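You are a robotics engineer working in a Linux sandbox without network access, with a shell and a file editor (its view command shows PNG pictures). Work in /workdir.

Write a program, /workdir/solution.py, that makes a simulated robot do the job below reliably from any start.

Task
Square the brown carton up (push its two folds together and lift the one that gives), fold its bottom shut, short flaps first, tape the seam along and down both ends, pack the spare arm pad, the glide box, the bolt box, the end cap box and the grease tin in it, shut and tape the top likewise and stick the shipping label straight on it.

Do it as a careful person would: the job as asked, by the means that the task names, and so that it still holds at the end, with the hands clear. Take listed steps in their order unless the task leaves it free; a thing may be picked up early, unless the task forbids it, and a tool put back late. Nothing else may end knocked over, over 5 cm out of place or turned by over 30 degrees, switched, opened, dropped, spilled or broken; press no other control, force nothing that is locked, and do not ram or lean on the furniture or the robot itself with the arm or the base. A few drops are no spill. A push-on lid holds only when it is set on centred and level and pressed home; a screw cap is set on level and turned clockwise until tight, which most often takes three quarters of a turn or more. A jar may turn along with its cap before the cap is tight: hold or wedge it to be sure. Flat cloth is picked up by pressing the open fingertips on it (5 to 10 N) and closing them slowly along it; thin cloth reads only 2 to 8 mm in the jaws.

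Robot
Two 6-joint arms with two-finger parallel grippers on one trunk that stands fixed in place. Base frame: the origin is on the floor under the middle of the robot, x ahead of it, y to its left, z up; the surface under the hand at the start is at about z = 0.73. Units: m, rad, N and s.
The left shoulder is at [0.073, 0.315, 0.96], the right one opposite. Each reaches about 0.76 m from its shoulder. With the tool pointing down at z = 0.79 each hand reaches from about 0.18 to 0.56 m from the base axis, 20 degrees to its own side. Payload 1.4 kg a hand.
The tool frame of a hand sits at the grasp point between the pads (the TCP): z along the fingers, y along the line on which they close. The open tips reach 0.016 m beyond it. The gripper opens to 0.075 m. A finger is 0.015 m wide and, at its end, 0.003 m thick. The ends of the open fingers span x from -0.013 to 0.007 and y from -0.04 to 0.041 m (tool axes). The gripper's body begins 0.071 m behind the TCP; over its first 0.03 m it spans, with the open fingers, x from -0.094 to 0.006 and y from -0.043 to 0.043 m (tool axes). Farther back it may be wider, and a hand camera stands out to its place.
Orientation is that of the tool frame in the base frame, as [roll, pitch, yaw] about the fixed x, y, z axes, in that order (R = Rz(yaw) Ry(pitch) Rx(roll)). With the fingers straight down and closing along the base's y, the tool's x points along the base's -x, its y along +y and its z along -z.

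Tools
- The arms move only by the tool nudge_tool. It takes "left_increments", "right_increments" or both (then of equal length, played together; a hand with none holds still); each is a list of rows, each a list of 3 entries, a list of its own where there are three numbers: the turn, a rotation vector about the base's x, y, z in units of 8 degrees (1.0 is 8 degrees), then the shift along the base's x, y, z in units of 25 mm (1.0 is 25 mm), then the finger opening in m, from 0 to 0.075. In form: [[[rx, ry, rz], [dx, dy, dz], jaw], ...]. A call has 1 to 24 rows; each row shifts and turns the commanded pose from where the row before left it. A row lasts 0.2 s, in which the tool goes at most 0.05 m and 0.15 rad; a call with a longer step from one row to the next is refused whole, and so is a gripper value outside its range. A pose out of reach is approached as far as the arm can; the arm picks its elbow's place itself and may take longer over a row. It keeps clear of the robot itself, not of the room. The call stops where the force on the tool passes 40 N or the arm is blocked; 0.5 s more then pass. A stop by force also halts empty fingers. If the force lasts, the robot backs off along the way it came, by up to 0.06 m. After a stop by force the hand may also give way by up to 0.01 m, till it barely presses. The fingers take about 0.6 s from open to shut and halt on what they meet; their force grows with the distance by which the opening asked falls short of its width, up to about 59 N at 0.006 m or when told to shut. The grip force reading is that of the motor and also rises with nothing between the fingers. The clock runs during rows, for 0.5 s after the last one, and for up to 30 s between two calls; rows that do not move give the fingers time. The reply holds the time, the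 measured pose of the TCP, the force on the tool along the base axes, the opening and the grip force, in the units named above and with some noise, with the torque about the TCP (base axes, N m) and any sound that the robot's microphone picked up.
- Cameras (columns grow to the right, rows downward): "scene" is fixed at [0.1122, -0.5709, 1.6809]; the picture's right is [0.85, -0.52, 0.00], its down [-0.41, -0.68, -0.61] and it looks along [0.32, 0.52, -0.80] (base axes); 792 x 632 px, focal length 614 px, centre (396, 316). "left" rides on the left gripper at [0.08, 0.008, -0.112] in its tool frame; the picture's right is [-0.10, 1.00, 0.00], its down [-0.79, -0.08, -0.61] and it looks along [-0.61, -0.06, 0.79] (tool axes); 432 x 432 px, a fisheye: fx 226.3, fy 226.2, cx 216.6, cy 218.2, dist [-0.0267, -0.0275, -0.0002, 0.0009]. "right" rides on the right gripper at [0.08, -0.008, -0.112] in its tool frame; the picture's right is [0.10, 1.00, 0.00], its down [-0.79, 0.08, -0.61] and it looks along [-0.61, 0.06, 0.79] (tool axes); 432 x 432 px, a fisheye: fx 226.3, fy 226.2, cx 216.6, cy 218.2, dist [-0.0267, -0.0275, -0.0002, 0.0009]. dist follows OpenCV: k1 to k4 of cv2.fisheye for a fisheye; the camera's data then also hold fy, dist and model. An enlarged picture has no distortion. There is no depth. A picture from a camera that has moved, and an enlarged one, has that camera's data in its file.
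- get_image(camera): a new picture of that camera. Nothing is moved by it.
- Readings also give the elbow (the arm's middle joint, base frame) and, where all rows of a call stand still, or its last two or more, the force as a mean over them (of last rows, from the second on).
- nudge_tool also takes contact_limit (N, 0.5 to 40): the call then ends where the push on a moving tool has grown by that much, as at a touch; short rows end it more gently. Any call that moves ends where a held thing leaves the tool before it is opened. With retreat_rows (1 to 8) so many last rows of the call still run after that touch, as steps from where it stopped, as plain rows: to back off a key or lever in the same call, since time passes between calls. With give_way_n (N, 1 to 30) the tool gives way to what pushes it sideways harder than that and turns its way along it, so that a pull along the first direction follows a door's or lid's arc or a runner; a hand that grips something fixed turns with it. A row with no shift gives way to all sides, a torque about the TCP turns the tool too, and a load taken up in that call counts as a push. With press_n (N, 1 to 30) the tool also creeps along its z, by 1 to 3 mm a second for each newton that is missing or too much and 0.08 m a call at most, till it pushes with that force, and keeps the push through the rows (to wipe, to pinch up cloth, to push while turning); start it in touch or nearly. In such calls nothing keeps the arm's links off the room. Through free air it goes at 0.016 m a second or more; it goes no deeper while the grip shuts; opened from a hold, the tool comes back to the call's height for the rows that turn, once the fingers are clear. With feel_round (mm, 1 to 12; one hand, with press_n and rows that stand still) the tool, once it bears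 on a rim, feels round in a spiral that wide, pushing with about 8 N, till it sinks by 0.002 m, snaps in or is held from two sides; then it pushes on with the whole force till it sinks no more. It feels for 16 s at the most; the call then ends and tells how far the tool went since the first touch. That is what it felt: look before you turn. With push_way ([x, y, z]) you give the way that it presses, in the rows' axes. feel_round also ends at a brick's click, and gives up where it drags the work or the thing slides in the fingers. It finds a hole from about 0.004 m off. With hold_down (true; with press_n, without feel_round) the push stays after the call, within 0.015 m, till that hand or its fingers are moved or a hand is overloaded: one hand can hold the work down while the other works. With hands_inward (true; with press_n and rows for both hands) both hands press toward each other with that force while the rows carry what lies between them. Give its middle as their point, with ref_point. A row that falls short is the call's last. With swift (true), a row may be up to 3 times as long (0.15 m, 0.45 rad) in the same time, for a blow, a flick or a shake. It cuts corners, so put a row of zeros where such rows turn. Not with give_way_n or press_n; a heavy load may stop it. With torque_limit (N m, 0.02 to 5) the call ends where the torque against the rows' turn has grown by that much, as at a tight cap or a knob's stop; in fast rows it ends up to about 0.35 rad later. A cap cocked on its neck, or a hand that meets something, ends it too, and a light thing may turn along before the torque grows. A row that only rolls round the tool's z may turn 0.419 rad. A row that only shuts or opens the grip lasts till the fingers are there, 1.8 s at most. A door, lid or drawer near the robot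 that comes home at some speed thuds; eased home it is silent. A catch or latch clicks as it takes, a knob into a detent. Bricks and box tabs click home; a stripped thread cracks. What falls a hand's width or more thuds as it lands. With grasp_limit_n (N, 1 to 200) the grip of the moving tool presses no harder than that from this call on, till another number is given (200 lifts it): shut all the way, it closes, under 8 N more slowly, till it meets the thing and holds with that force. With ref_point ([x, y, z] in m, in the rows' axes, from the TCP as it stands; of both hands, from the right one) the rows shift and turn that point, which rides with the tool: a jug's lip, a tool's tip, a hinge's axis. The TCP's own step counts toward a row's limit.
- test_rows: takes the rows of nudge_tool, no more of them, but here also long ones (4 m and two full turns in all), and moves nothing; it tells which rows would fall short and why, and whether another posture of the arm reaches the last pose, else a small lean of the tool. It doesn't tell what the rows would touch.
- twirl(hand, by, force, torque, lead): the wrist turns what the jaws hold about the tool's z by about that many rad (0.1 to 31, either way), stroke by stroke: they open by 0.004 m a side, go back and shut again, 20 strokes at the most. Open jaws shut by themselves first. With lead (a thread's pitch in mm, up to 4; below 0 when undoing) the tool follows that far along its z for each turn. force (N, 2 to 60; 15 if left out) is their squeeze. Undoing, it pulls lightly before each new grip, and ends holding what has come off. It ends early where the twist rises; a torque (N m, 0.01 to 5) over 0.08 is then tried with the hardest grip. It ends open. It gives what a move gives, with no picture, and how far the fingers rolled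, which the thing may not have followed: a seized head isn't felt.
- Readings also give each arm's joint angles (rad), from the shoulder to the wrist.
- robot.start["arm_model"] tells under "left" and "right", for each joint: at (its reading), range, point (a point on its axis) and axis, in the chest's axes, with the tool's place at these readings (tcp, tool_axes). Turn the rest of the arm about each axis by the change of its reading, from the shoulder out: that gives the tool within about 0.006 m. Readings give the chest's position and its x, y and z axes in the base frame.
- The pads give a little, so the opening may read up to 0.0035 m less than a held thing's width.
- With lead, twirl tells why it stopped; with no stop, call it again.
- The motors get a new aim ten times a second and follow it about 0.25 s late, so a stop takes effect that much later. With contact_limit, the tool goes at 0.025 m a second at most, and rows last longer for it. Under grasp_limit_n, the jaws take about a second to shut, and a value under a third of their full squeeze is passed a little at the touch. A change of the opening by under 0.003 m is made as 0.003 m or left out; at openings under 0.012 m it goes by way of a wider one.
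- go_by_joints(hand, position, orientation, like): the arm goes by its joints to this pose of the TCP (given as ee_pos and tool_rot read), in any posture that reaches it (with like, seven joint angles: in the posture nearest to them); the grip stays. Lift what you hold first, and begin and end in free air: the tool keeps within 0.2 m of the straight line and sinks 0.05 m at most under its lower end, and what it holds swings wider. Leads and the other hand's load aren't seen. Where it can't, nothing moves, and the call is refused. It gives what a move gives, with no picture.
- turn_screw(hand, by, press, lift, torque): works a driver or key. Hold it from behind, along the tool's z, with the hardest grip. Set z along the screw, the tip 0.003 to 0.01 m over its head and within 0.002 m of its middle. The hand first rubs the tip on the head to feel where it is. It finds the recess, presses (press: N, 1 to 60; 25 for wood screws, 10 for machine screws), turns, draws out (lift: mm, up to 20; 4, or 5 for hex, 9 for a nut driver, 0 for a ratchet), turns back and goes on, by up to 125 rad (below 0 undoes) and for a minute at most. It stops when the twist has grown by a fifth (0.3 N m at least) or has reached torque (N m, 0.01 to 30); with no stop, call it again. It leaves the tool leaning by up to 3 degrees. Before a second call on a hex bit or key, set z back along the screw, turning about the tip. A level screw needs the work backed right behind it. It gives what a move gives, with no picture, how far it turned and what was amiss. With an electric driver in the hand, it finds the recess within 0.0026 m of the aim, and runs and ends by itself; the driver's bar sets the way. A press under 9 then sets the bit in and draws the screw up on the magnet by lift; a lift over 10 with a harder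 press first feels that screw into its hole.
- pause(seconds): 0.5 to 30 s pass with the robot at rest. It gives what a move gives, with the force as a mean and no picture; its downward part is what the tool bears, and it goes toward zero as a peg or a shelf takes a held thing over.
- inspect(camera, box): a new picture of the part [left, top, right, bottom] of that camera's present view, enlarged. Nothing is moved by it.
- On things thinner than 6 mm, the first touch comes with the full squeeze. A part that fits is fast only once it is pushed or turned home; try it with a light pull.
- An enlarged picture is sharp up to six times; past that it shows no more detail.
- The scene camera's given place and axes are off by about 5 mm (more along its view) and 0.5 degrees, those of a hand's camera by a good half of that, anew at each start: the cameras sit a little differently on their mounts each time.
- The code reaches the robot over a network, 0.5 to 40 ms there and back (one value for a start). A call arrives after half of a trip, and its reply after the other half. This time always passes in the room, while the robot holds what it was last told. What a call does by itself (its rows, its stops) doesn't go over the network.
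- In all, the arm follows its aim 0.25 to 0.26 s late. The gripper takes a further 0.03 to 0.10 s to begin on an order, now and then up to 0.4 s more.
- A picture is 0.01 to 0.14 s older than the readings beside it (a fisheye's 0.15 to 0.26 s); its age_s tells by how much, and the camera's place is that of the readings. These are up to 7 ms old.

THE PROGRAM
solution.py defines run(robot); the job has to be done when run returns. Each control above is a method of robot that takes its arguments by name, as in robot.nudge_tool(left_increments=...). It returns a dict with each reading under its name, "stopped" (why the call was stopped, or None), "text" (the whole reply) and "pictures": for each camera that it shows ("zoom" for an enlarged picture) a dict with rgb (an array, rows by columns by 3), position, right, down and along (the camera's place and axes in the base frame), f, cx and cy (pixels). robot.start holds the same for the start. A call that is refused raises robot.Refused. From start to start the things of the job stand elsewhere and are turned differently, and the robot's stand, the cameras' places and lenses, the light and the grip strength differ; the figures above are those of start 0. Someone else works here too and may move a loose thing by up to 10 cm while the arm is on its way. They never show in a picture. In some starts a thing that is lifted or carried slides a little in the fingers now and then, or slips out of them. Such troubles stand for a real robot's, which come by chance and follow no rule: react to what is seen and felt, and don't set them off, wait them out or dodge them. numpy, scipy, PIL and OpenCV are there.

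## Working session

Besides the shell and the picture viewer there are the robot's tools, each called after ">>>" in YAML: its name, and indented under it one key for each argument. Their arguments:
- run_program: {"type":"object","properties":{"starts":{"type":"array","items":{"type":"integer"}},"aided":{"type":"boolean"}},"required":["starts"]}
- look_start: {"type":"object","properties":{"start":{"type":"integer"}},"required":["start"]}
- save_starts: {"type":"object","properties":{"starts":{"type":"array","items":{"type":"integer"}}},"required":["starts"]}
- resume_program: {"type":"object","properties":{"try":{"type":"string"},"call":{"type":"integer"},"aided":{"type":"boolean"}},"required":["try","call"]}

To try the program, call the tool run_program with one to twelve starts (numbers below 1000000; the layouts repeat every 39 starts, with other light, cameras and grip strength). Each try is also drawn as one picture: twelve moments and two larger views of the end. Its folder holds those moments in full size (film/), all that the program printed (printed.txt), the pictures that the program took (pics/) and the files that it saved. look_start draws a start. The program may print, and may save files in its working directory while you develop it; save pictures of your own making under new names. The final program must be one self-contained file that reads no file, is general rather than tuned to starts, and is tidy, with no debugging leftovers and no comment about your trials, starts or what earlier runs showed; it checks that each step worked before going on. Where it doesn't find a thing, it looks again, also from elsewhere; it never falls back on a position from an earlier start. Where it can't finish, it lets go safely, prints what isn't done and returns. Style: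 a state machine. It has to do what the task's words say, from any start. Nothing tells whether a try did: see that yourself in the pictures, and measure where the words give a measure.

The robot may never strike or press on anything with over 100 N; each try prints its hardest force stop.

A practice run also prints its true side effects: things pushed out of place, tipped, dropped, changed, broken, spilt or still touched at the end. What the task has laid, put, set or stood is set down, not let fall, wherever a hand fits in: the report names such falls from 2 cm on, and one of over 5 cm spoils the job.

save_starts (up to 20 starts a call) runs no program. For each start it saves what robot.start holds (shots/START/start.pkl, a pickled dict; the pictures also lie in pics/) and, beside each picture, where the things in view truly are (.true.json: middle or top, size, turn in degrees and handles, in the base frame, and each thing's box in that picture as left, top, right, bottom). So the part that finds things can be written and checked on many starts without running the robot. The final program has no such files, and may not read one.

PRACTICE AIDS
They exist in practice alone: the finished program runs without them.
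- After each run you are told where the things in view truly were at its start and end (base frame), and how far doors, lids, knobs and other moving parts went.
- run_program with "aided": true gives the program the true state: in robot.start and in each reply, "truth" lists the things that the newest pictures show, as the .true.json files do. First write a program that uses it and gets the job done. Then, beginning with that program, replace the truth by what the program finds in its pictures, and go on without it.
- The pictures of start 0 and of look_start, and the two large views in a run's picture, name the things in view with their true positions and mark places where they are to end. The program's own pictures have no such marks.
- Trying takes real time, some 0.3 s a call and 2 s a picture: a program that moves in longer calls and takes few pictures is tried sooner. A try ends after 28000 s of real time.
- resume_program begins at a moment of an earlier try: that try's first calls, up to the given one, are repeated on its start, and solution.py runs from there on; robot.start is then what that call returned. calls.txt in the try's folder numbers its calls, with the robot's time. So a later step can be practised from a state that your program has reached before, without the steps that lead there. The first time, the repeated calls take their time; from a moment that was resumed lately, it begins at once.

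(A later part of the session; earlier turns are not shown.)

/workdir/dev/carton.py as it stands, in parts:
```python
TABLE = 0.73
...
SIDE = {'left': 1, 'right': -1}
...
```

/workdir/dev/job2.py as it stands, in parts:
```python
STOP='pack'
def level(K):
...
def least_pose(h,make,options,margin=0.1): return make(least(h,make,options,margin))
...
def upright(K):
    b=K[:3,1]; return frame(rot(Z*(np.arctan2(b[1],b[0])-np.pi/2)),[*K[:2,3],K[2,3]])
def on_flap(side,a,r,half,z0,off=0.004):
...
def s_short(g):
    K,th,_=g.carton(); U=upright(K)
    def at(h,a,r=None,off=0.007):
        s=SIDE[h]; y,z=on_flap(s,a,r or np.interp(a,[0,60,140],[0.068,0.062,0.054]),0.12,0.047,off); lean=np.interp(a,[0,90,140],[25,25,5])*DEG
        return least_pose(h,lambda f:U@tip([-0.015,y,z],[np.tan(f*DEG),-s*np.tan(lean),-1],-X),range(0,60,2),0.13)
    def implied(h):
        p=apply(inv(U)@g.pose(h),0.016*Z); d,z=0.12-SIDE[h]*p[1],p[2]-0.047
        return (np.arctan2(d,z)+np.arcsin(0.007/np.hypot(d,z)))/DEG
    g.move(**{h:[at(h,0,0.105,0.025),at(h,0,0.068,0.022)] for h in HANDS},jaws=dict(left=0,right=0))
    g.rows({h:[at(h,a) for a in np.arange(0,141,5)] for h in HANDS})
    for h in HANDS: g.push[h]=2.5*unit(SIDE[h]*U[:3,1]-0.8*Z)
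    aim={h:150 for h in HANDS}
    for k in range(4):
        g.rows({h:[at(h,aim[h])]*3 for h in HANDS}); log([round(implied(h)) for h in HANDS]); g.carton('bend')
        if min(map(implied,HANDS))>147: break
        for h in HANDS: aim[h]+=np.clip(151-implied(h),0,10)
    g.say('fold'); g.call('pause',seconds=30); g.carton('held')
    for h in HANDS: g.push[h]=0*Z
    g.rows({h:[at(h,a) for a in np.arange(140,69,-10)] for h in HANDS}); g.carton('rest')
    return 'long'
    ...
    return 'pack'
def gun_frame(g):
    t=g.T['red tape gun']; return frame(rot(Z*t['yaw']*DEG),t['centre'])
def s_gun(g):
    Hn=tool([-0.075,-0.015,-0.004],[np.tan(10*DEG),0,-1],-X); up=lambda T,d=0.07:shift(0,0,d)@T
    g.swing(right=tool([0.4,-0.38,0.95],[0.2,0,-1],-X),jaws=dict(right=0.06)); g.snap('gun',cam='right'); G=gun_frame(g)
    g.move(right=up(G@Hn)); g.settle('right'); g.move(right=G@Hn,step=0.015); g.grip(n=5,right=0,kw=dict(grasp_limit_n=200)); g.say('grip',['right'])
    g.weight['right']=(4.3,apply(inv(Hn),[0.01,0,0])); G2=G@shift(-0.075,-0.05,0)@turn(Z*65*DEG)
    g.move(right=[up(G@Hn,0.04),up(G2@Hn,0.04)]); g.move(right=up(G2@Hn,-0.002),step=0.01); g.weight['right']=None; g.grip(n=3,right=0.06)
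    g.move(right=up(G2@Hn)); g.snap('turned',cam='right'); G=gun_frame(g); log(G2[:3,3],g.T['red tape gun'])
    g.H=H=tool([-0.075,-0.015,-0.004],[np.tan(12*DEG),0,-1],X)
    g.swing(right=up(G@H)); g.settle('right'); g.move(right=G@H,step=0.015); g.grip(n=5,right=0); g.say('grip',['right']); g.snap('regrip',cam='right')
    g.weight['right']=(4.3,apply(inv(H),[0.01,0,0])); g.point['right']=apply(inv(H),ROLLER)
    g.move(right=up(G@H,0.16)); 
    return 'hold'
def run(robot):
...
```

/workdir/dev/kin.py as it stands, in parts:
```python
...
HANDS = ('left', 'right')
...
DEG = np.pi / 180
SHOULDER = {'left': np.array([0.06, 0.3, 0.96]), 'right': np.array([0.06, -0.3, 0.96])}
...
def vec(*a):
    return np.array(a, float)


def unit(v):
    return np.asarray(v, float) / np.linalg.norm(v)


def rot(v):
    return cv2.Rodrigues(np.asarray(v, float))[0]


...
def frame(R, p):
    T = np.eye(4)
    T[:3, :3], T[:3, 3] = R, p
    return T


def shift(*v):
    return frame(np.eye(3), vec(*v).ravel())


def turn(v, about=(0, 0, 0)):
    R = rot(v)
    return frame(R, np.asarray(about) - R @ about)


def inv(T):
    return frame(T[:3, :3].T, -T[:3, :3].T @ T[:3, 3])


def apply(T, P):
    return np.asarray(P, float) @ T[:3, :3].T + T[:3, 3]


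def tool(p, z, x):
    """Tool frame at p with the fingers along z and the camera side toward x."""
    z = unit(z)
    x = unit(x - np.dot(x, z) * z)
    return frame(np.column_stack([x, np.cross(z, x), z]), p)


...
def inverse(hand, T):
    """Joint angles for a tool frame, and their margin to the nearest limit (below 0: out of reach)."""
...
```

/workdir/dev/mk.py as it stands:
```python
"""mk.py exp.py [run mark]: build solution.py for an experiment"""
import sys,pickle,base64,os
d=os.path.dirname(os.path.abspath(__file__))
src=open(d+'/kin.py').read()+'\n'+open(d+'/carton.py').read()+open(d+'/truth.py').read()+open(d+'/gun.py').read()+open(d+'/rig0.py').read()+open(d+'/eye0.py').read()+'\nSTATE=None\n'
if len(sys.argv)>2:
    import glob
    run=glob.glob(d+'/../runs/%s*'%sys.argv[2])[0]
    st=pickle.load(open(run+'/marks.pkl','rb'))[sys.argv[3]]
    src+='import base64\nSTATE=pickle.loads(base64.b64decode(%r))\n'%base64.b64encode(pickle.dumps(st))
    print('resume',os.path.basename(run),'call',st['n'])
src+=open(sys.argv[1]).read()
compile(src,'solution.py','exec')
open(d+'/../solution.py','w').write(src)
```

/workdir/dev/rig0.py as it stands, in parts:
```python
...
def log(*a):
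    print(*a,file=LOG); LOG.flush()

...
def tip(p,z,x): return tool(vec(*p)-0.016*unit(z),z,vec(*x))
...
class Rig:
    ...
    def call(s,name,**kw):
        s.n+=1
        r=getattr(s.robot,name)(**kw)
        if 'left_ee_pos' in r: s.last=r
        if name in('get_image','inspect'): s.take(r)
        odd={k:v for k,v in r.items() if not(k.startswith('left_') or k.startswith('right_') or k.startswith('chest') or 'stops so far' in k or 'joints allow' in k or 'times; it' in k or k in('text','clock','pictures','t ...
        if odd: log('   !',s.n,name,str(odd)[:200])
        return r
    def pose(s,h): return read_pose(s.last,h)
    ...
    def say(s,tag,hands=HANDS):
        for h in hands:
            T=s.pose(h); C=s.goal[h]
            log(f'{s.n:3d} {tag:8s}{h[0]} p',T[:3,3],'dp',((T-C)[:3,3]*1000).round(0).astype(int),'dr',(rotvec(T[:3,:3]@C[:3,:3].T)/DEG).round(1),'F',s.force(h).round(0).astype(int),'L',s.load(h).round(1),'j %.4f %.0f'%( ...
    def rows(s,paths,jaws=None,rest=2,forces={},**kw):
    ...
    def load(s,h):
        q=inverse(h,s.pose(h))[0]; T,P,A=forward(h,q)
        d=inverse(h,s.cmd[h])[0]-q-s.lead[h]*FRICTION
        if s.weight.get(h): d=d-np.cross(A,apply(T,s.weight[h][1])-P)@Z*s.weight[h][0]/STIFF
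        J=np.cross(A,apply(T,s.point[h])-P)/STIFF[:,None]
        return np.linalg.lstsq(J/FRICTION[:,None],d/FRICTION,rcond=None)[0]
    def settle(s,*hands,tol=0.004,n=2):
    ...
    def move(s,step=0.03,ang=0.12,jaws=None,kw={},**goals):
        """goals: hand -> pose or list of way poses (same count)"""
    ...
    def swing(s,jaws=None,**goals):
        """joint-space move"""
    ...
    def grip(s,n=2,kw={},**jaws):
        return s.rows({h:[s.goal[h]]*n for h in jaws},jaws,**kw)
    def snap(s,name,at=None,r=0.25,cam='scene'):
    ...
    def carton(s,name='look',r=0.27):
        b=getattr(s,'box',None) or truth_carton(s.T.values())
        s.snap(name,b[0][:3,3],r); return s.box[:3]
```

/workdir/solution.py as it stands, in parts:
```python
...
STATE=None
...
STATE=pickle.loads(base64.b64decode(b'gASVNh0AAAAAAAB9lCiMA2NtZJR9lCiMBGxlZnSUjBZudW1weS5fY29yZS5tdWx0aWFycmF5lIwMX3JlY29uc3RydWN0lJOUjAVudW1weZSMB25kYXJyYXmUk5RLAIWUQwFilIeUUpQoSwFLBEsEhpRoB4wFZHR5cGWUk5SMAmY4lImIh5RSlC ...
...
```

```bash
cd /workdir; python3 - <<'E'
import json,glob
names=['order board','spare arm pad','glide box','bolt box','end cap box','grease tin','packing board','red tape gun','shipping label']
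for n in range(20):
    T={}
    for f in glob.glob(f'shots/{n}/pics/000_*.true.json'):
        for t in json.load(open(f))['things']: T[t['name']]=t
    s=''
    for k in names:
        t=T.get(k); s+=(' %4d %4d %4d|'%(t['centre'][0]*1000,t['centre'][1]*1000,t.get('yaw',0)) if t else '      -        |')
    print('%2d'%n,s,[k for k in T if k not in names and not k.startswith('brown') and k!='label feeder'])
print(T['spare arm pad'],T['glide box'],T['order board'])
E
```

```text
 0   485  376   89|  390  377   89|  599  334   89|  504  330   89|  601  429  179|  496  426   89|  511 -407  -91|  506 -321   -1|  524 -477  -91| ['teal work t-shirt']
 1       -        |  496  353   81|  698  281   81|  603  290   81|  712  375  171|  608  386   81|  516 -417  -83|  499 -333    7|  539 -485  -83| ['teal work t-shirt']
 2       -        |  763  298  -86|  551  322  -86|  645  334  -86|  558  227    4|  662  240  -86|      -        |      -        |  533 -491  -86| ['teal work t-shirt']
 3       -        |  655  335  -90|  445  375  -90|  540  380  -90|  445  280    0|  550  285  -90|      -        |      -        |  585 -465  -90| ['teal work t-shirt']
 4   496  302  -94|  591  296  -94|  384  350  -94|  479  349  -94|  377  256   -4|  483  253  -94|      -        |      -        |  543 -512  -85| []
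 5       -        |  520  318   90|  730  278   90|  635  273   90|  730  373  180|  625  368   90|      -        |      -        |  535 -515  -90| []
 6   506  444  -93|  600  438  -93|  393  490  -93|  488  490  -93|  388  395   -3|  493  394  -93|      -        |      -        |  533 -332  -88| []
 7   415  270  -94|  510  264  -94|  303  317  -94|  398  316  -94|  297  222   -4|  402  220  -94|      -        |      -        |  425 -549  -89| []
 8   548  282  -86|  643  290  -86|  430  313  -86|  525  326  -86|  438  219    4|  542  232  -86|      -        |      -        |  552 -511  -99| []
 9       -        |  703  415  -81|  489  423  -81|  582  442  -81|  503  329    9|  606  350  -81|      -        |      -        |  572 -391  -92| ['teal work t-shirt']
10   507  248 -105|  599  223 -105|  406  316 -105|  499  296 -105|  382  224  -15|  485  202 -105|  503 -489  -92|  500 -403   -2|  515 -559  -92| []
11   470  242  -94|  564  236  -94|  357  289  -94|  452  288  -94|  351  194   -4|  456  193  -94|      -        |      -        |  533 -550  -86| []
12   429  242  -98|  523  229  -98|  321  297  -98|  416  289  -98|  308  203   -8|  413  194  -98|      -        |      -        |  487 -537  -84| []
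13       -        |  422  282   93|  634  255   93|  539  244   93|  628  349 -177|  524  338   93|      -        |      -        |  517 -550  -91| ['teal work t-shirt']
14       -        |  409  364   84|  614  302   84|  519  307   84|  624  397  174|  519  403   84|      -        |      -        |  632 -490  -74| ['teal work t-shirt']
15   541  469  -97|  636  457  -97|  432  523  -97|  527  516  -97|  420  429   -7|  525  420  -97|      -        |      -        |  586 -362  -89| []
16       -        |  727  260 -100|  528  337 -100|  622  325 -100|  511  243  -10|  615  230 -100|      -        |      -        |  588 -559  -88| ['teal work t-shirt']
17       -        |  597  381  -88|  386  415  -88|  481  423  -88|  389  320    2|  494  328  -88|      -        |      -        |  515 -472  -97| ['teal work t-shirt']
18       -        |  556  267  -96|  351  328  -96|  446  324  -96|  341  234   -6|  446  228  -96|      -        |      -        |  485 -565  -90| ['teal work t-shirt']
19       -        |  581  434  -98|  379  504  -98|  473  495  -98|  365  410   -8|  470  399  -98|      -        |      -        |  483 -366 -107| ['teal work t-shirt']Traceback (most recent call last):
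  File "<stdin>", line 11, in <module>
KeyError: 'order board'
```

```bash
cd /workdir/dev
python3 - <<'E'
s=open('job2.py').read()
b=s.index('def gun_frame(g):')
s=s[:b]+'''def side_hands(U,z,out=0):
    W={}
    for h,lam,az,roll in(('left',50,-45,20),('right',50,-20,60)):
        n=SIDE[h]*U[:3,0]; p=apply(U,[0,0,z])+(0.094+out)*n; d=-np.cos(lam*DEG)*n+np.sin(lam*DEG)*(-np.cos(az*DEG)*Z+np.sin(az*DEG)*np.cross(Z,n))
        W[h]=tip(p,d,-X)@turn(Z*roll*DEG)
    return W
def floor(K):
    b=K[:3,1]*np.sign(K[1,1]-K[0,1]); return frame(rot(Z*(np.arctan2(b[1],b[0])-np.pi/2)),[*K[:2,3],TABLE])
def slide(g,x,y,yaw):
    U=floor(g.carton()[0]); V=frame(rot(Z*yaw*DEG),[x,y,TABLE])
    g.move(**{h:[side_hands(U,0.21,0.03)[h],side_hands(U,0.07,0.025)[h]] for h in HANDS},jaws=dict(left=0,right=0))
    g.move(step=0.008,**side_hands(U,0.07)); g.push.update({h:-SIDE[h]*7*U[:3,0] for h in HANDS}); g.move(**side_hands(U,0.07))
    g.move(step=0.012,**side_hands(V,0.07)); g.say('slid'); g.push['left']=g.push['right']=0*Z
    g.move(**{h:[side_hands(V,0.07,0.025)[h],side_hands(V,0.21,0.03)[h]] for h in HANDS}); g.carton('slid')
def s_pack(g):
    slide(g,0.375,-0.005,49); g.swing(right=tool([0.4,-0.3,0.98],[0.3,0,-1],-X))
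    return 'board'
def thing(g,name):
    t=g.T[name]; return frame(rot(Z*t.get('yaw',0)*DEG),t['centre'])
def board_pose(g):
    g.snap('board',g.T['spare arm pad']['centre'],0.3); return thing(g,'spare arm pad')@shift(0,-0.095,-0.012)
def drag_board(g,p,q,f=22):
    def P(p,dz): return least_pose('left',lambda l:tip(p+dz*Z,[np.tan(l*DEG),0,-1],Y),range(0,60,2))
    g.move(left=[P(p,0.2),P(p,0.05)],jaws=dict(left=0)); g.settle('left'); g.move(left=P(p,0),step=0.01); g.push['left']=-f*Z; g.move(left=P(p,0)); g.say('press',['left'])
    U=np.linspace(0,1,int(np.linalg.norm(q-p)/0.012)+2)
    g.rows(dict(left=[P(p+u*(q-p),0) for u in U]),forces=dict(left=[-f*Z+0.5*f*unit(q-p)*min(1,i/3) for i,u in enumerate(U)])); g.say('dragged',['left'])
    g.push['left']=0*Z; g.goal['left']=g.pose('left'); g.move(left=[shift(0,0,0.03)@g.pose('left'),P(q,0.15)])
def s_board(g):
    B=board_pose(g); log(B[:3,3]); p=apply(B,[0,0.043,0])
    drag_board(g,p,p+vec(0.43-B[0,3],0,0)); B=board_pose(g); log(B[:3,3],g.T['spare arm pad']['yaw'])
    return 'items'
ITEMS={'spare arm pad':(0.024,0.05,0,0.04,0.004),'glide box':(0.038,0.05,0,-0.04,0.004),'bolt box':(0.03,0.06,90,0.04,0.028),'grease tin':(0.03,0.052,0,-0.04,0.042),'end cap box':(0.034,0.055,90,0.04,0.058)}
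def s_items(g):
    for name,(hgt,wid,ang,cx,z0) in ITEMS.items():
        g.snap('item',g.T[name]['centre'],0.2); I=thing(g,name); grab=tool([0.008,0,hgt/2+0.001],-Z,-X); up=lambda T,d:shift(0,0,d)@T
        O=max((I@turn(Z*(ang+k)*DEG) for k in ((0,180) if 'tin' not in name else (0,90,180,270))),key=lambda O:inverse('left',O@grab)[1]); H=O@grab
        over=lambda H,z:least_pose('left',lambda l:turn(np.cross(unit((H[:3,3]-SHOULDER['left'])*[1,1,0]),Z)*l*DEG,[*H[:2,3],z])@frame(H[:3,:3],[*H[:2,3],z]),range(0,50,2))
        g.move(left=over(g.goal['left'],0.96)); g.swing(left=over(H,0.96),jaws=dict(left=0.075)); g.move(left=up(H,0.04)); g.settle('left'); g.move(left=H,step=0.012); g.settle('left')
        g.grip(n=6,left=0,kw=dict(grasp_limit_n=12)); g.say('grip',['left']); g.move(left=up(H,0.05)); g.move(left=over(H,0.97)); g.say('lifted',['left'])
        U=floor(g.carton()[0]); D=U@shift(cx,0,0.004+z0+hgt/2)@turn(-Z*90*DEG)@grab
        g.swing(left=over(D,0.97)); g.move(left=[over(D,0.91),over(D,0.86)]); g.settle('left'); g.snap('in',cam='left'); g.move(left=up(D,0.015),step=0.015); g.settle('left'); g.move(left=up(D,-0.002),step=0.006); g.say('set',['left'])
        g.grip(n=2,left=wid+0.012); g.move(left=[over(D,0.86),over(D,0.93)]); g.snap('out',cam='left'); K=g.carton()[0]; t=g.T[name]; log(name,apply(inv(floor(K)),t['centre']),t.get('yaw'))
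    return 'packed'
'''+s[b:]
s=s.replace("STOP='pack'","STOP='packed'")
open('job2.py','w').write(s)
E
python3 mk.py job2.py 053 pack
```

```text
resume 053_start5 call 234
```

>>> resume_program:
  try: "053_start5"
  call: 234
  aided: true

```text
start 5: the program ran to its end; ended at 598 s after 152 calls; force stops 0; side effects: order board was pushed out of place; picture: runs/054_start5/film.png
truly, at the start (base frame, m): brown carton middle [0.44, 0.025, 0.732], turned -90.0 degrees; spare arm pad middle [0.52, 0.318, 0.754], turned 90.0 degrees; brown carton inside top [0.395, 0.025, 0.818], turned -90.0 degrees; glide box middle [0.73, 0.278, 0.761], turned 90.0 degrees; bolt box middle [0.635, 0.273, 0.757], turned 90.0 degrees; end cap box middle [0.73, 0.373, 0.759], turned 180.0 degrees; grease tin middle [0.625, 0.368, 0.757], turned 90.0 degrees; shipping label middle [0.535, -0.515, 0.817], turned -90.0 degrees; brown carton back bottom flap middle [0.346, -0.145, 0.742], turned to 0.0 degrees (shut 90.0, open 0.0); brown carton front bottom flap middle [0.346, 0.025, 0.732], turned to 0.0 degrees (shut 90.0, open 0.0); brown carton back wall middle [0.44, -0.145, 0.742], turned to 178.0 degrees (shut 90.0, open 0.0); brown carton left bottom flap middle [0.35, 0.06, 0.739], turned to 0.0 degrees (shut 90.0, open 0.0); brown carton left wall middle [0.44, 0.06, 0.739], turned to 2.0 degrees (shut 90.0, open 0.0); brown carton back top flap middle [0.534, -0.145, 0.742], turned to 0.0 degrees (shut 90.0, open 0.0); brown carton front top flap middle [0.534, 0.025, 0.732], turned to 0.0 degrees (shut 90.0, open 0.0); brown carton left top flap middle [0.53, 0.06, 0.739], turned to 0.0 degrees (shut 90.0, open 0.0)
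truly, at the end (base frame, m): brown carton middle [0.314, -0.074, 0.782], turned 131.0 degrees; spare arm pad middle [0.417, 0.001, 0.749], turned -49.0 degrees; brown carton inside top [0.38, -0.017, 0.738], turned 131.0 degrees; glide box middle [0.352, -0.037, 0.755], turned 132.0 degrees; bolt box middle [0.408, 0.007, 0.776], turned 40.0 degrees; end cap box middle [0.411, 0.0, 0.808], turned 39.0 degrees; grease tin middle [0.354, -0.042, 0.788], turned 44.0 degrees; shipping label middle [0.535, -0.515, 0.817], turned -90.0 degrees; brown carton back top flap middle [0.445, 0.042, 0.876], turned to -1.5 degrees (shut 90.0, open 0.0); brown carton left top flap middle [0.459, -0.109, 0.872], turned to -1.4 degrees (shut 90.0, open 0.0); brown carton front top flap middle [0.313, -0.075, 0.876], turned to -1.5 degrees (shut 90.0, open 0.0); brown carton right top flap middle [0.299, 0.076, 0.872], turned to 0.0 degrees (shut 90.0, open 0.0); brown carton back wall middle [0.444, 0.041, 0.782], turned to 90.8 degrees (shut 90.0, open 0.0); brown carton left wall middle [0.459, -0.109, 0.782], turned to 89.2 degrees (shut 90.0, open 0.0); brown carton back bottom flap middle [0.411, 0.013, 0.732], turned to 90.2 degrees (shut 90.0, open 0.0); brown carton left bottom flap middle [0.43, -0.076, 0.736], turned to 89.9 degrees (shut 90.0, open 0.0)
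truly, parts that move: brown carton back bottom flap turns from 90 (shut) to 0 (open) degrees: 0 at the start, 0 to 90.4 on the way, 90.2 at the end; brown carton front bottom flap turns from 90 (shut) to 0 (open) degrees: 0 at the start, 0 to 90.4 on the way, 90.2 at the end; brown carton back wall turns from 90 (shut) to 0 (open) degrees: 178 at the start, 90.8 to 178 on the way, 90.8 at the end; brown carton left bottom flap turns from 90 (shut) to 0 (open) degrees: 0 at the start, 0 to 94 on the way, 89.9 at the end; brown carton left wall turns from 90 (shut) to 0 (open) degrees: 2 at the start, 2 to 89.2 on the way, 89.2 at the end; brown carton back top flap turns from 90 (shut) to 0 (open) degrees: 0 at the start, -3.4 to 1.5 on the way, -1.5 at the end; brown carton front top flap turns from 90 (shut) to 0 (open) degrees: 0 at the start, -3.2 to 1.3 on the way, -1.5 at the end; brown carton left top flap turns from 90 (shut) to 0 (open) degrees: 0 at the start, -1.4 to 0 on the way, -1.4 at the end
```

```bash
cd /workdir; dev/v 5 0.5 's*_in.png s*_out.png' | cut -c1-170 | grep -v '_in \|_out \|_item '
```

```text
/workdir/runs/054_start5
     s01_look K [ 0.432 -0.033  0.782] a[-0. -0.  1.] b[ 0.75 -0.66 -0.  ] open 89 bot:90/91/90/91 top:1/-0/1/0
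239 slid    l p [0.432 0.081 0.804] dp [-5  1 -4] dr [-0.   1.3 -0.5] F [11  4 -3] L [-3.9 -5.3  0.6] j 0.0000 0
239 slid    r p [ 0.312 -0.086  0.814] dp [3 0 3] dr [ 0.3 -1.   0.2] F [ 2 -7 -4] L [ 5.3  8.  -1.9] j 0.0000 40
     s02_slid K [ 0.371 -0.007  0.782] a[-0. -0.  1.] b[ 0.78 -0.63  0.  ] open 89 bot:90/91/90/91 top:1/-0/1/0
MARK board call 243
     s03_board K [ 0.371 -0.007  0.782] a[-0. -0.  1.] b[ 0.78 -0.63  0.  ] open 89 bot:90/91/90/91 top:1/-0/1/0
[0.615 0.318 0.742]
   unreachable left 3 [-0.111  0.963  0.619  1.586 -0.706  0.64 ]
250 press   l p [0.566 0.317 0.753] dp [-6 -1 -5] dr [0.1 0.5 0.3] F [-5  1 24] L [ -0.2   0.1 -20.2] j 0.0005 1
251 dragged l p [0.317 0.324 0.759] dp [-70   6   1] dr [ 1.6 13.8  2. ] F [10  1 22] L [ -8.7   0.  -22.8] j 0.0000 40
     s04_board K [ 0.371 -0.008  0.782] a[-0. -0.  1.] b[ 0.78 -0.63  0.  ] open 89 bot:90/91/90/91 top:1/-0/1/0
[0.348 0.319 0.742] 87.0
MARK items call 254
265 grip    l p [0.254 0.332 0.766] dp [ 0  0 -1] dr [-0.1 -0.   0.5] F [1 0 4] L [-0.2  0.4  0.6] j 0.0509 13
267 lifted  l p [0.253 0.331 0.97 ] dp [ 0 -1  0] dr [ 0.1 -0.5  0.7] F [ 0  0 -4] L [-0.4  0.8  2.1] j 0.0509 13
     s06_look K [ 0.371 -0.007  0.782] a[-0.  0.  1.] b[ 0.78 -0.63  0.  ] open 89 bot:90/91/90/91 top:1/-0/1/0
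277 set     l p [0.409 0.011 0.77 ] dp [ 6 -8  9] dr [-1.5 -1.4 -0.1] F [-3  3  3] L [-0.2  0.8 -1.6] j 0.0509 13
     s09_look K [ 0.376 -0.001  0.782] a[-0. -0.  1.] b[ 0.76 -0.65  0.  ] open 89 bot:90/91/90/91 top:1/-1/-0/0
spare arm pad [ 0.031 -0.014  0.019] -41.0
291 grip    l p [0.48  0.279 0.782] dp [-1  1  1] dr [0.4 0.5 0.1] F [-9  1  1] L [ 0.5  0.1 -0.9] j 0.0506 10
293 lifted  l p [0.479 0.279 0.961] dp [-2  1 -9] dr [0.3 1.8 0.1] F [ 0  0 -4] L [ 0.4 -0.3  2.4] j 0.0491 12
     s11_look K [ 0.376 -0.001  0.782] a[0. 0. 1.] b[ 0.76 -0.64 -0.  ] open 89 bot:90/91/90/91 top:1/-1/-0/0
303 set     l p [ 0.357 -0.035  0.782] dp [1 1 7] dr [-0.3 -0.2 -0. ] F [-1  0  4] L [ 0.   0.2 -1.6] j 0.0491 12
     s14_look K [ 0.37  -0.015  0.782] a[-0.  0.  1.] b[ 0.71 -0.7   0.  ] open 89 bot:90/90/90/91 top:-2/-1/1/0
glide box [-0.032  0.002  0.025] 137.0
317 grip    l p [0.395 0.28  0.772] dp [ 1  1 -1] dr [ 0.2 -0.1  0.2] F [ 0 -1  4] L [ 0.1 -0.   1.1] j 0.0598 12
319 lifted  l p [0.394 0.281 0.969] dp [ 0  2 -1] dr [0.2 0.2 0.2] F [-1 -1 -4] L [ 0.2 -0.2  0.9] j 0.0598 12
     s16_look K [ 0.37  -0.016  0.782] a[-0. -0.  1.] b[ 0.71 -0.7  -0.  ] open 89 bot:90/90/90/91 top:-2/-1/1/0
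329 set     l p [0.405 0.008 0.793] dp [1 0 2] dr [-0.3 -0.4 -0. ] F [-3  1  4] L [0.4 0.5 0.2] j 0.0598 12
     s19_look K [ 0.379 -0.007  0.782] a[-0. -0.  1.] b[ 0.71 -0.71 -0.  ] open 89 bot:90/90/90/91 top:-1/-1/-2/0
bolt box [ 0.027 -0.002  0.046] 44.0
343 grip    l p [0.383 0.373 0.773] dp [ 0 -1  0] dr [-0. -0.  0.] F [0 1 3] L [0.1 0.1 1.6] j 0.0504 12
345 lifted  l p [0.382 0.372 0.97 ] dp [-1 -2  0] dr [-0.  -0.1  0. ] F [ 0  1 -3] L [0.1 0.2 2.4] j 0.0504 12
     s21_look K [ 0.38  -0.007  0.782] a[-0. -0.  1.] b[ 0.71 -0.71  0.  ] open 89 bot:90/90/90/91 top:-1/-1/-2/0
355 set     l p [ 0.358 -0.043  0.807] dp [ 1 -3  2] dr [-0.6 -0.3 -0.4] F [1 0 3] L [-0.1 -0.  -0.5] j 0.0502 12
     s24_look K [ 0.372 -0.021  0.782] a[0. 0. 1.] b[ 0.65 -0.76  0.  ] open 89 bot:90/90/90/91 top:-2/-1/-1/0
grease tin [-0.034 -0.004  0.058] 44.0
369 grip    l p [0.476 0.389 0.775] dp [-4  0 -2] dr [-0.1  0.8  0.4] F [-2 -1  3] L [ 0.3 -0.2  0.1] j 0.0545 11
371 lifted  l p [0.479 0.39  0.967] dp [-1  1 -3] dr [0.  0.4 0.6] F [ 0  0 -3] L [-0.3 -0.2  1. ] j 0.0545 11
     s26_look K [ 0.372 -0.021  0.782] a[-0. -0.  1.] b[ 0.65 -0.76  0.  ] open 89 bot:90/90/90/91 top:-2/-1/-1/0
381 set     l p [ 0.411 -0.001  0.831] dp [3 0 6] dr [-0.3 -0.7 -0.6] F [-1 -2  4] L [ 0.2 -0.  -0.2] j 0.0544 10
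     s29_look K [ 0.379 -0.016  0.782] a[-0. -0.  1.] b[ 0.65 -0.76  0.  ] open 89 bot:90/90/90/91 top:-2/-1/-2/0
end cap box [ 0.035 -0.008  0.078] 39.0
MARK packed call 386
```

View /workdir/view/m.png

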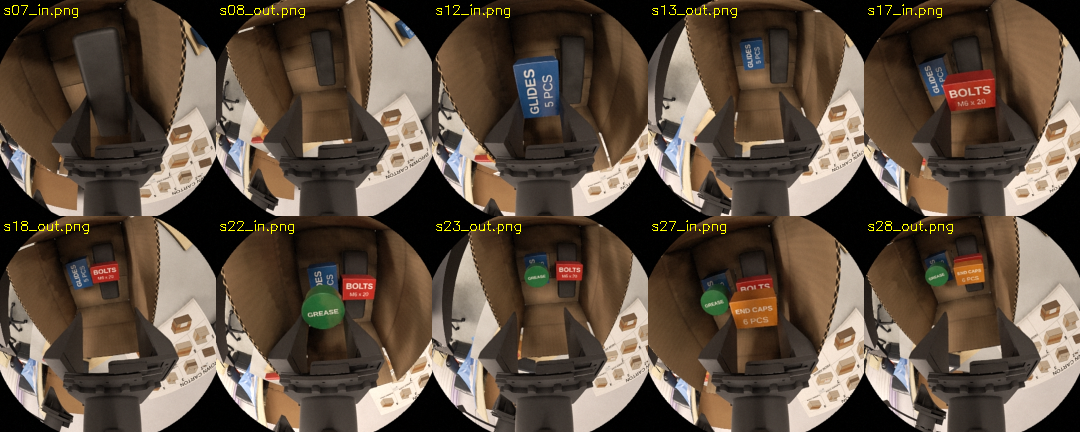

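```bash
cd /workdir/dev
python3 - <<'E'
s=open('job2.py').read()
s=s.replace("""    b=K[:3,1]; return frame(rot(Z*(np.arctan2(b[1],b[0])-np.pi/2)),[*K[:2,3],K[2,3]])""","""    return shift(0,0,K[2,3]-TABLE)@floor(K)""")
b=s.index('def gun_frame(g):')
s=s[:b]+'''def s_packed(g):
    slide(g,0.46,-0.04,49); g.move(**{h:shift(0,0,0.02)@g.goal[h] for h in HANDS})
    return 'short'
'''+s[b:]
s=s.replace("    g.move(right=up(G@Hn)); g.settle('right'); g.move(right=G@Hn,step=0.015)","    if abs(g.T['red tape gun']['yaw'])<30: turn_gun(g,G,Hn,up)\n    take_gun(g,up)\n    return 'hold'\ndef turn_gun(g,G,Hn,up):\n    g.move(right=up(G@Hn)); g.settle('right'); g.move(right=G@Hn,step=0.015)")
s=s.replace("""g.snap('turned',cam='right'); G=gun_frame(g); log(G2[:3,3],g.T['red tape gun'])
""","""g.snap('turned',cam='right')
def take_gun(g,up):
    G=gun_frame(g)
""").replace("g.move(right=up(G@H,0.16)); \n    return 'hold'","g.move(right=up(G@H,0.16))")
s=s.replace("STOP='packed'","STOP='drag'")
open('job2.py','w').write(s)
E
python3 mk.py job2.py 054 packed
```

```text
resume 054_start5 call 386
```

>>> resume_program:
  try: "054_start5"
  call: 386
  aided: true

```text
start 5: the program crashed; ended at 631 s after 18 calls; force stops 1, the hardest at 47 N; side effects: order board was pushed out of place; spares carton left top is still touched; picture: runs/055_start5/film.png
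truly, at the start (base frame, m): brown carton middle [0.44, 0.025, 0.732], turned -90.0 degrees; spare arm pad middle [0.52, 0.318, 0.754], turned 90.0 degrees; brown carton inside top [0.395, 0.025, 0.818], turned -90.0 degrees; glide box middle [0.73, 0.278, 0.761], turned 90.0 degrees; bolt box middle [0.635, 0.273, 0.757], turned 90.0 degrees; end cap box middle [0.73, 0.373, 0.759], turned 180.0 degrees; grease tin middle [0.625, 0.368, 0.757], turned 90.0 degrees; shipping label middle [0.535, -0.515, 0.817], turned -90.0 degrees; brown carton back bottom flap middle [0.346, -0.145, 0.742], turned to 0.0 degrees (shut 90.0, open 0.0); brown carton front bottom flap middle [0.346, 0.025, 0.732], turned to 0.0 degrees (shut 90.0, open 0.0); brown carton back wall middle [0.44, -0.145, 0.742], turned to 178.0 degrees (shut 90.0, open 0.0); brown carton left bottom flap middle [0.35, 0.06, 0.739], turned to 0.0 degrees (shut 90.0, open 0.0); brown carton left wall middle [0.44, 0.06, 0.739], turned to 2.0 degrees (shut 90.0, open 0.0); brown carton back top flap middle [0.534, -0.145, 0.742], turned to 0.0 degrees (shut 90.0, open 0.0); brown carton front top flap middle [0.534, 0.025, 0.732], turned to 0.0 degrees (shut 90.0, open 0.0); brown carton left top flap middle [0.53, 0.06, 0.739], turned to 0.0 degrees (shut 90.0, open 0.0)
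truly, at the end (base frame, m): brown carton middle [0.362, -0.062, 0.782], turned 135.0 degrees; spare arm pad middle [0.456, 0.02, 0.749], turned -45.0 degrees; glide box middle [0.398, -0.021, 0.755], turned 138.0 degrees; bolt box middle [0.449, 0.024, 0.776], turned 45.0 degrees; end cap box middle [0.48, 0.381, 0.759], turned -179.0 degrees; grease tin middle [0.382, 0.376, 0.757], turned 89.0 degrees; brown carton left top flap middle [0.516, -0.091, 0.871], turned to -12.6 degrees (shut 90.0, open 0.0); brown carton right wall middle [0.336, 0.086, 0.782], turned to 89.2 degrees (shut 90.0, open 0.0); brown carton right bottom flap middle [0.367, 0.056, 0.736], turned to 89.9 degrees (shut 90.0, open 0.0); brown carton left wall middle [0.509, -0.085, 0.782], turned to 89.2 degrees (shut 90.0, open 0.0); brown carton right top flap middle [0.336, 0.086, 0.872], turned to 0.0 degrees (shut 90.0, open 0.0); brown carton front bottom flap middle [0.393, -0.031, 0.732], turned to 90.1 degrees (shut 90.0, open 0.0); brown carton front top flap middle [0.362, -0.063, 0.876], turned to -1.4 degrees (shut 90.0, open 0.0); brown carton back bottom flap middle [0.452, 0.033, 0.732], turned to 90.1 degrees (shut 90.0, open 0.0); brown carton back wall middle [0.483, 0.063, 0.782], turned to 90.8 degrees (shut 90.0, open 0.0); brown carton back top flap middle [0.483, 0.064, 0.876], turned to -1.4 degrees (shut 90.0, open 0.0)
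truly, parts that move: brown carton back bottom flap turns from 90 (shut) to 0 (open) degrees: 0 at the start, 0 to 90.3 on the way, 90.1 at the end; brown carton front bottom flap turns from 90 (shut) to 0 (open) degrees: 0 at the start, 0 to 90.3 on the way, 90.1 at the end; brown carton back wall turns from 90 (shut) to 0 (open) degrees: 178 at the start, 90.8 to 178 on the way, 90.8 at the end; brown carton left bottom flap turns from 90 (shut) to 0 (open) degrees: 0 at the start, 0 to 91.2 on the way, 89.9 at the end; brown carton left wall turns from 90 (shut) to 0 (open) degrees: 2 at the start, 2 to 89.2 on the way, 89.2 at the end; brown carton back top flap turns from 90 (shut) to 0 (open) degrees: 0 at the start, -2.7 to 1 on the way, -1.4 at the end; brown carton front top flap turns from 90 (shut) to 0 (open) degrees: 0 at the start, -9.1 to 1.2 on the way, -1.4 at the end; brown carton left top flap turns from 90 (shut) to 0 (open) degrees: 0 at the start, -12.6 to 10.2 on the way, -12.6 at the end
solution.py:449: RuntimeWarning: invalid value encountered in arcsin
  return (np.arctan2(d,z)+np.arcsin(0.007/np.hypot(d,z)))/DEG
Traceback (most recent call last):
  File "solution.py", line 619, in run
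    try: st=globals()['s_'+st](g)
            ~~~~~~~~~~~~~~~~~~^^^
  File "solution.py", line 455, in s_short
    g.rows({h:[at(h,aim[h])]*3 for h in HANDS}); log([round(implied(h)) for h in HANDS]); g.carton('bend')
                                                      ~~~~~^^^^^^^^^^^^
ValueError: cannot convert float NaN to integer
```

```bash
cd /workdir; dev/v 4 0.33 's*_held.png s*_rest.png s*_before.png s*_four.png s*_let.png s*_all.png' | cut -c1-150 | sed 's/a\[.*\] b/b/; s/open 89 bot:[0-9/]*//'
```

```text
/workdir/runs/055_start5
     s01_look K [ 0.398 -0.025  0.782] b[ 0.74 -0.67 -0.  ]  top:-1/-1/-1/0
391 slid    l p [0.524 0.043 0.833] dp [ 2 -1 24] dr [-4.5  3.6  2.3] F [-8  5  1] L [-5.6 -6.2 -7.3] j 0.0000 24
391 slid    r p [ 0.396 -0.118  0.812] dp [1 4 1] dr [-0.4 -0.9 -0.6] F [-11  -3   2] L [2.2 1.1 3.3] j 0.0000 40
   unreachable left 5 [-0.192  1.254  0.24   1.382 -0.975  0.023]
     s02_slid K [ 0.459 -0.037  0.782] b[ 0.75 -0.66  0.  ]  top:-1/-1/-1/0
   unreachable left 0 [-0.192  1.218  0.24   1.418 -0.975  0.023]
MARK short call 395
     s03_look K [ 0.459 -0.037  0.782] b[ 0.75 -0.66  0.  ]  top:-1/-1/-1/0
[142, 98]
     s04_bend K [0.423 0.001 0.782] b[ 0.71 -0.7  -0.  ]  top:-1/3/-1/0
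[175, 98]
     s05_bend K [0.423 0.001 0.782] b[ 0.71 -0.7  -0.  ]  top:-1/-4/-1/0ls: cannot access 's*_held.png': No such file or directory
ls: cannot access 's*_rest.png': No such file or directory
ls: cannot access 's*_before.png': No such file or directory
ls: cannot access 's*_four.png': No such file or directory
ls: cannot access 's*_let.png': No such file or directory
ls: cannot access 's*_all.png': No such file or directory
Traceback (most recent call last):
  File "/workdir/dev/montage.py", line 15, in <module>
    montage(sys.argv[4:],sys.argv[1],int(sys.argv[2]),float(sys.argv[3]))
    ~~~~~~~^^^^^^^^^^^^^^^^^^^^^^^^^^^^^^^^^^^^^^^^^^^^^^^^^^^^^^^^^^^^^^
  File "/workdir/dev/montage.py", line 4, in montage
    h=max(i.shape[0] for i in ims); w=max(i.shape[1] for i in ims)
ValueError: max() iterable argument is empty
```

```bash
cd /workdir/dev
cat > e15.py <<'E'
def run(robot):
    g=Rig(robot,STATE); L=vec(*g.T['shipping label']['centre']); log(g.T['shipping label'],g.T.get('label feeder'))
    g.snap('label',L,0.1)
    g.swing(right=tool(L+[-0.17,0,0.06],[1,0,-0.5],-Z)); g.snap('front',cam='right')
    p=g.call('inspect',camera='right',box=[130,100,300,270])['pictures']['zoom']; cv2.imwrite('s03_z.png',p['rgb'][:,:,::-1])
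    g.swing(right=tool(L+[-0.05,0.14,0.05],[0.4,-1,-0.7],-Z)); g.snap('side',cam='right')
    p=g.call('inspect',camera='right',box=[130,100,300,270])['pictures']['zoom']; cv2.imwrite('s05_z.png',p['rgb'][:,:,::-1])
    log(g.T['shipping label'],g.T.get('label feeder'))
E
python3 mk.py e15.py
```

```text
(no output)
```

>>> run_program:
  starts: [0]
  aided: true

```text
start 0: the program ran to its end; ended at 7 s after 7 calls; force stops 0; side effects: none; picture: runs/056_start0/film.png
truly, at the start (base frame, m): spare arm pad middle [0.39, 0.377, 0.754], turned 89.0 degrees; brown carton inside top [0.437, 0.059, 0.818], turned -85.0 degrees; glide box middle [0.599, 0.334, 0.761], turned 89.0 degrees; bolt box middle [0.504, 0.33, 0.757], turned 89.0 degrees; end cap box middle [0.601, 0.429, 0.759], turned 179.0 degrees; grease tin middle [0.496, 0.426, 0.757], turned 89.0 degrees; shipping label middle [0.524, -0.477, 0.817], turned -91.0 degrees; packing board middle [0.511, -0.407, 0.736], turned -91.0 degrees; red tape gun middle [0.506, -0.321, 0.771], turned -1.0 degrees; label feeder middle [0.55, -0.477, 0.779], turned -91.0 degrees; brown carton back bottom flap middle [0.402, -0.114, 0.742], turned to 0.0 degrees (shut 90.0, open 0.0); teal work t-shirt middle [0.477, 0.672, 0.774], its own corners (two of the hem, then the upper outer ends) [[0.383, 0.664, 0.734], [0.488, 0.692, 0.732], [0.397, 0.544, 0.742], [0.408, 0.732, 0.731]], the middle of its top edge [0.588, 0.64, 0.734], 12% lying open; order board middle [0.485, 0.376, 0.736], turned 89.0 degrees; brown carton back wall middle [0.496, -0.106, 0.742], turned to 178.0 degrees (shut 90.0, open 0.0)
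truly, at the end (base frame, m): spare arm pad middle [0.39, 0.377, 0.754], turned 89.0 degrees; brown carton inside top [0.437, 0.059, 0.818], turned -85.0 degrees; glide box middle [0.599, 0.334, 0.761], turned 89.0 degrees; bolt box middle [0.504, 0.33, 0.757], turned 89.0 degrees; end cap box middle [0.601, 0.429, 0.759], turned 179.0 degrees; grease tin middle [0.496, 0.426, 0.757], turned 89.0 degrees; shipping label middle [0.524, -0.477, 0.817], turned -91.0 degrees; red tape gun middle [0.506, -0.321, 0.771], turned -1.0 degrees; packing board middle [0.511, -0.407, 0.736], turned -91.0 degrees; label feeder middle [0.55, -0.477, 0.779], turned -91.0 degrees; brown carton right bottom flap middle [0.409, -0.149, 0.735], turned to -0.0 degrees (shut 90.0, open 0.0); brown carton back wall middle [0.496, -0.106, 0.742], turned to 178.0 degrees (shut 90.0, open 0.0); brown carton back bottom flap middle [0.402, -0.114, 0.742], turned to 0.0 degrees (shut 90.0, open 0.0); brown carton back top flap middle [0.589, -0.099, 0.742], turned to 0.0 degrees (shut 90.0, open 0.0); teal work t-shirt middle [0.477, 0.672, 0.774], its own corners (two of the hem, then the upper outer ends) [[0.383, 0.664, 0.734], [0.488, 0.692, 0.732], [0.397, 0.544, 0.742], [0.408, 0.732, 0.731]], the middle of its top edge [0.588, 0.64, 0.734], 12% lying open; order board middle [0.485, 0.376, 0.736], turned 89.0 degrees
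truly, parts that move: brown carton back bottom flap turns from 90 (shut) to 0 (open) degrees: 0 at the start, 0 to 0 on the way, 0 at the end; brown carton back wall turns from 90 (shut) to 0 (open) degrees: 178 at the start, 178 to 178 on the way, 178 at the end; brown carton right bottom flap turns from 90 (shut) to 0 (open) degrees: -0 at the start, -0 to -0 on the way, -0 at the end; brown carton back top flap turns from 90 (shut) to 0 (open) degrees: 0 at the start, 0 to 0 on the way, 0 at the end; brown carton front bottom flap turns from 90 (shut) to 0 (open) degrees: 0 at the start, 0 to 0 on the way, 0 at the end
```

```bash
cd /workdir; dev/v 3 0.55 | cut -c1-420
```

```text
/workdir/runs/056_start0
{'name': 'shipping label', 'centre': [0.524, -0.477, 0.817], 'size': [0.076, 0.114, 0.0], 'yaw': -91.0, 'tilt': 0, 'foot_top_z': [0.816, 0.818], 'at': 0} {'name': 'label feeder', 'centre': [0.55, -0.477, 0.779], 'size': [0.12, 0.118, 0.075], 'yaw': -91.0, 'til
     s01_label K [ 0.489 -0.022  0.737] a[1.   0.08 0.  ] b[-0.08  1.    0.  ] open 2 bot:?/?/0/? top:?/?/?/?
     s02_front K [ 0.489 -0.022  0.737] a[1.   0.08 0.  ] b[-0.08  1.    0.  ] open 2 bot:?/?/0/-0 top:?/?/?/?
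     s03_side K [ 0.489 -0.022  0.737] a[1.   0.08 0.  ] b[-0.08  1.   -0.  ] open 2 bot:0/?/0/-0 top:?/?/0/?
{'name': 'shipping label', 'centre': [0.524, -0.477, 0.817], 'size': [0.076, 0.114, 0.0], 'yaw': -91.0, 'tilt': 0, 'foot_top_z': [0.816, 0.818], 'at': 7} {'name': 'label feeder', 'centre': [0.55, -0.477, 0.779], 'size': [0.12, 0.118, 0.075], 'yaw': -91.0, 'til
```

View /workdir/view/m.png

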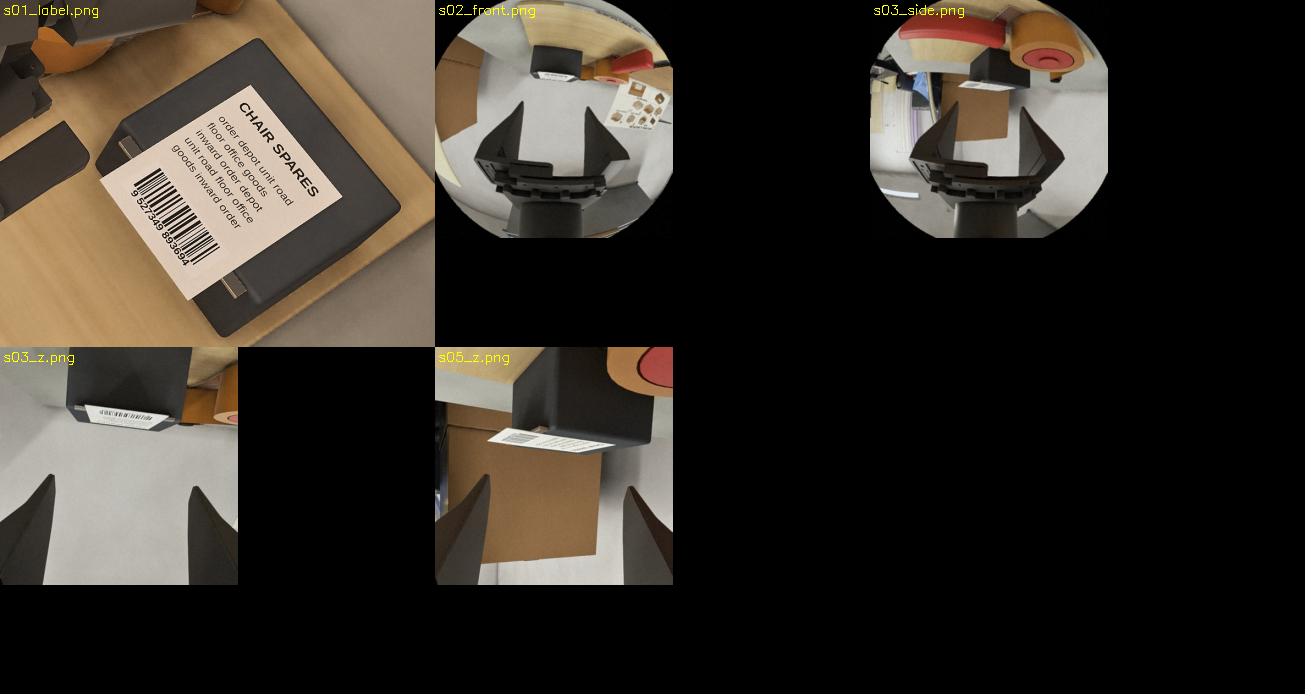

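```bash
cd /workdir/dev; python3 - <<'E'
s=open('job2.py').read()
s=s.replace("    g.move(**{h:[at(h,0,0.105,0.025),at(h,0,0.068,0.022)] for h in HANDS},jaws=dict(left=0,right=0))","    g.move(**{h:[least_pose(h,lambda f:tip([*g.goal[h][:2,3],U[2,3]+0.18],[np.tan(f*DEG),-SIDE[h]*0.5,-1],-X),range(0,70,2)),at(h,0,0.125,0.025),at(h,0,0.068,0.022)] for h in HANDS},jaws=dict(left=0,right=0))")
open('job2.py','w').write(s)
E
python3 mk.py job2.py 055 short
```

```text
resume 055_start5 call 395
```

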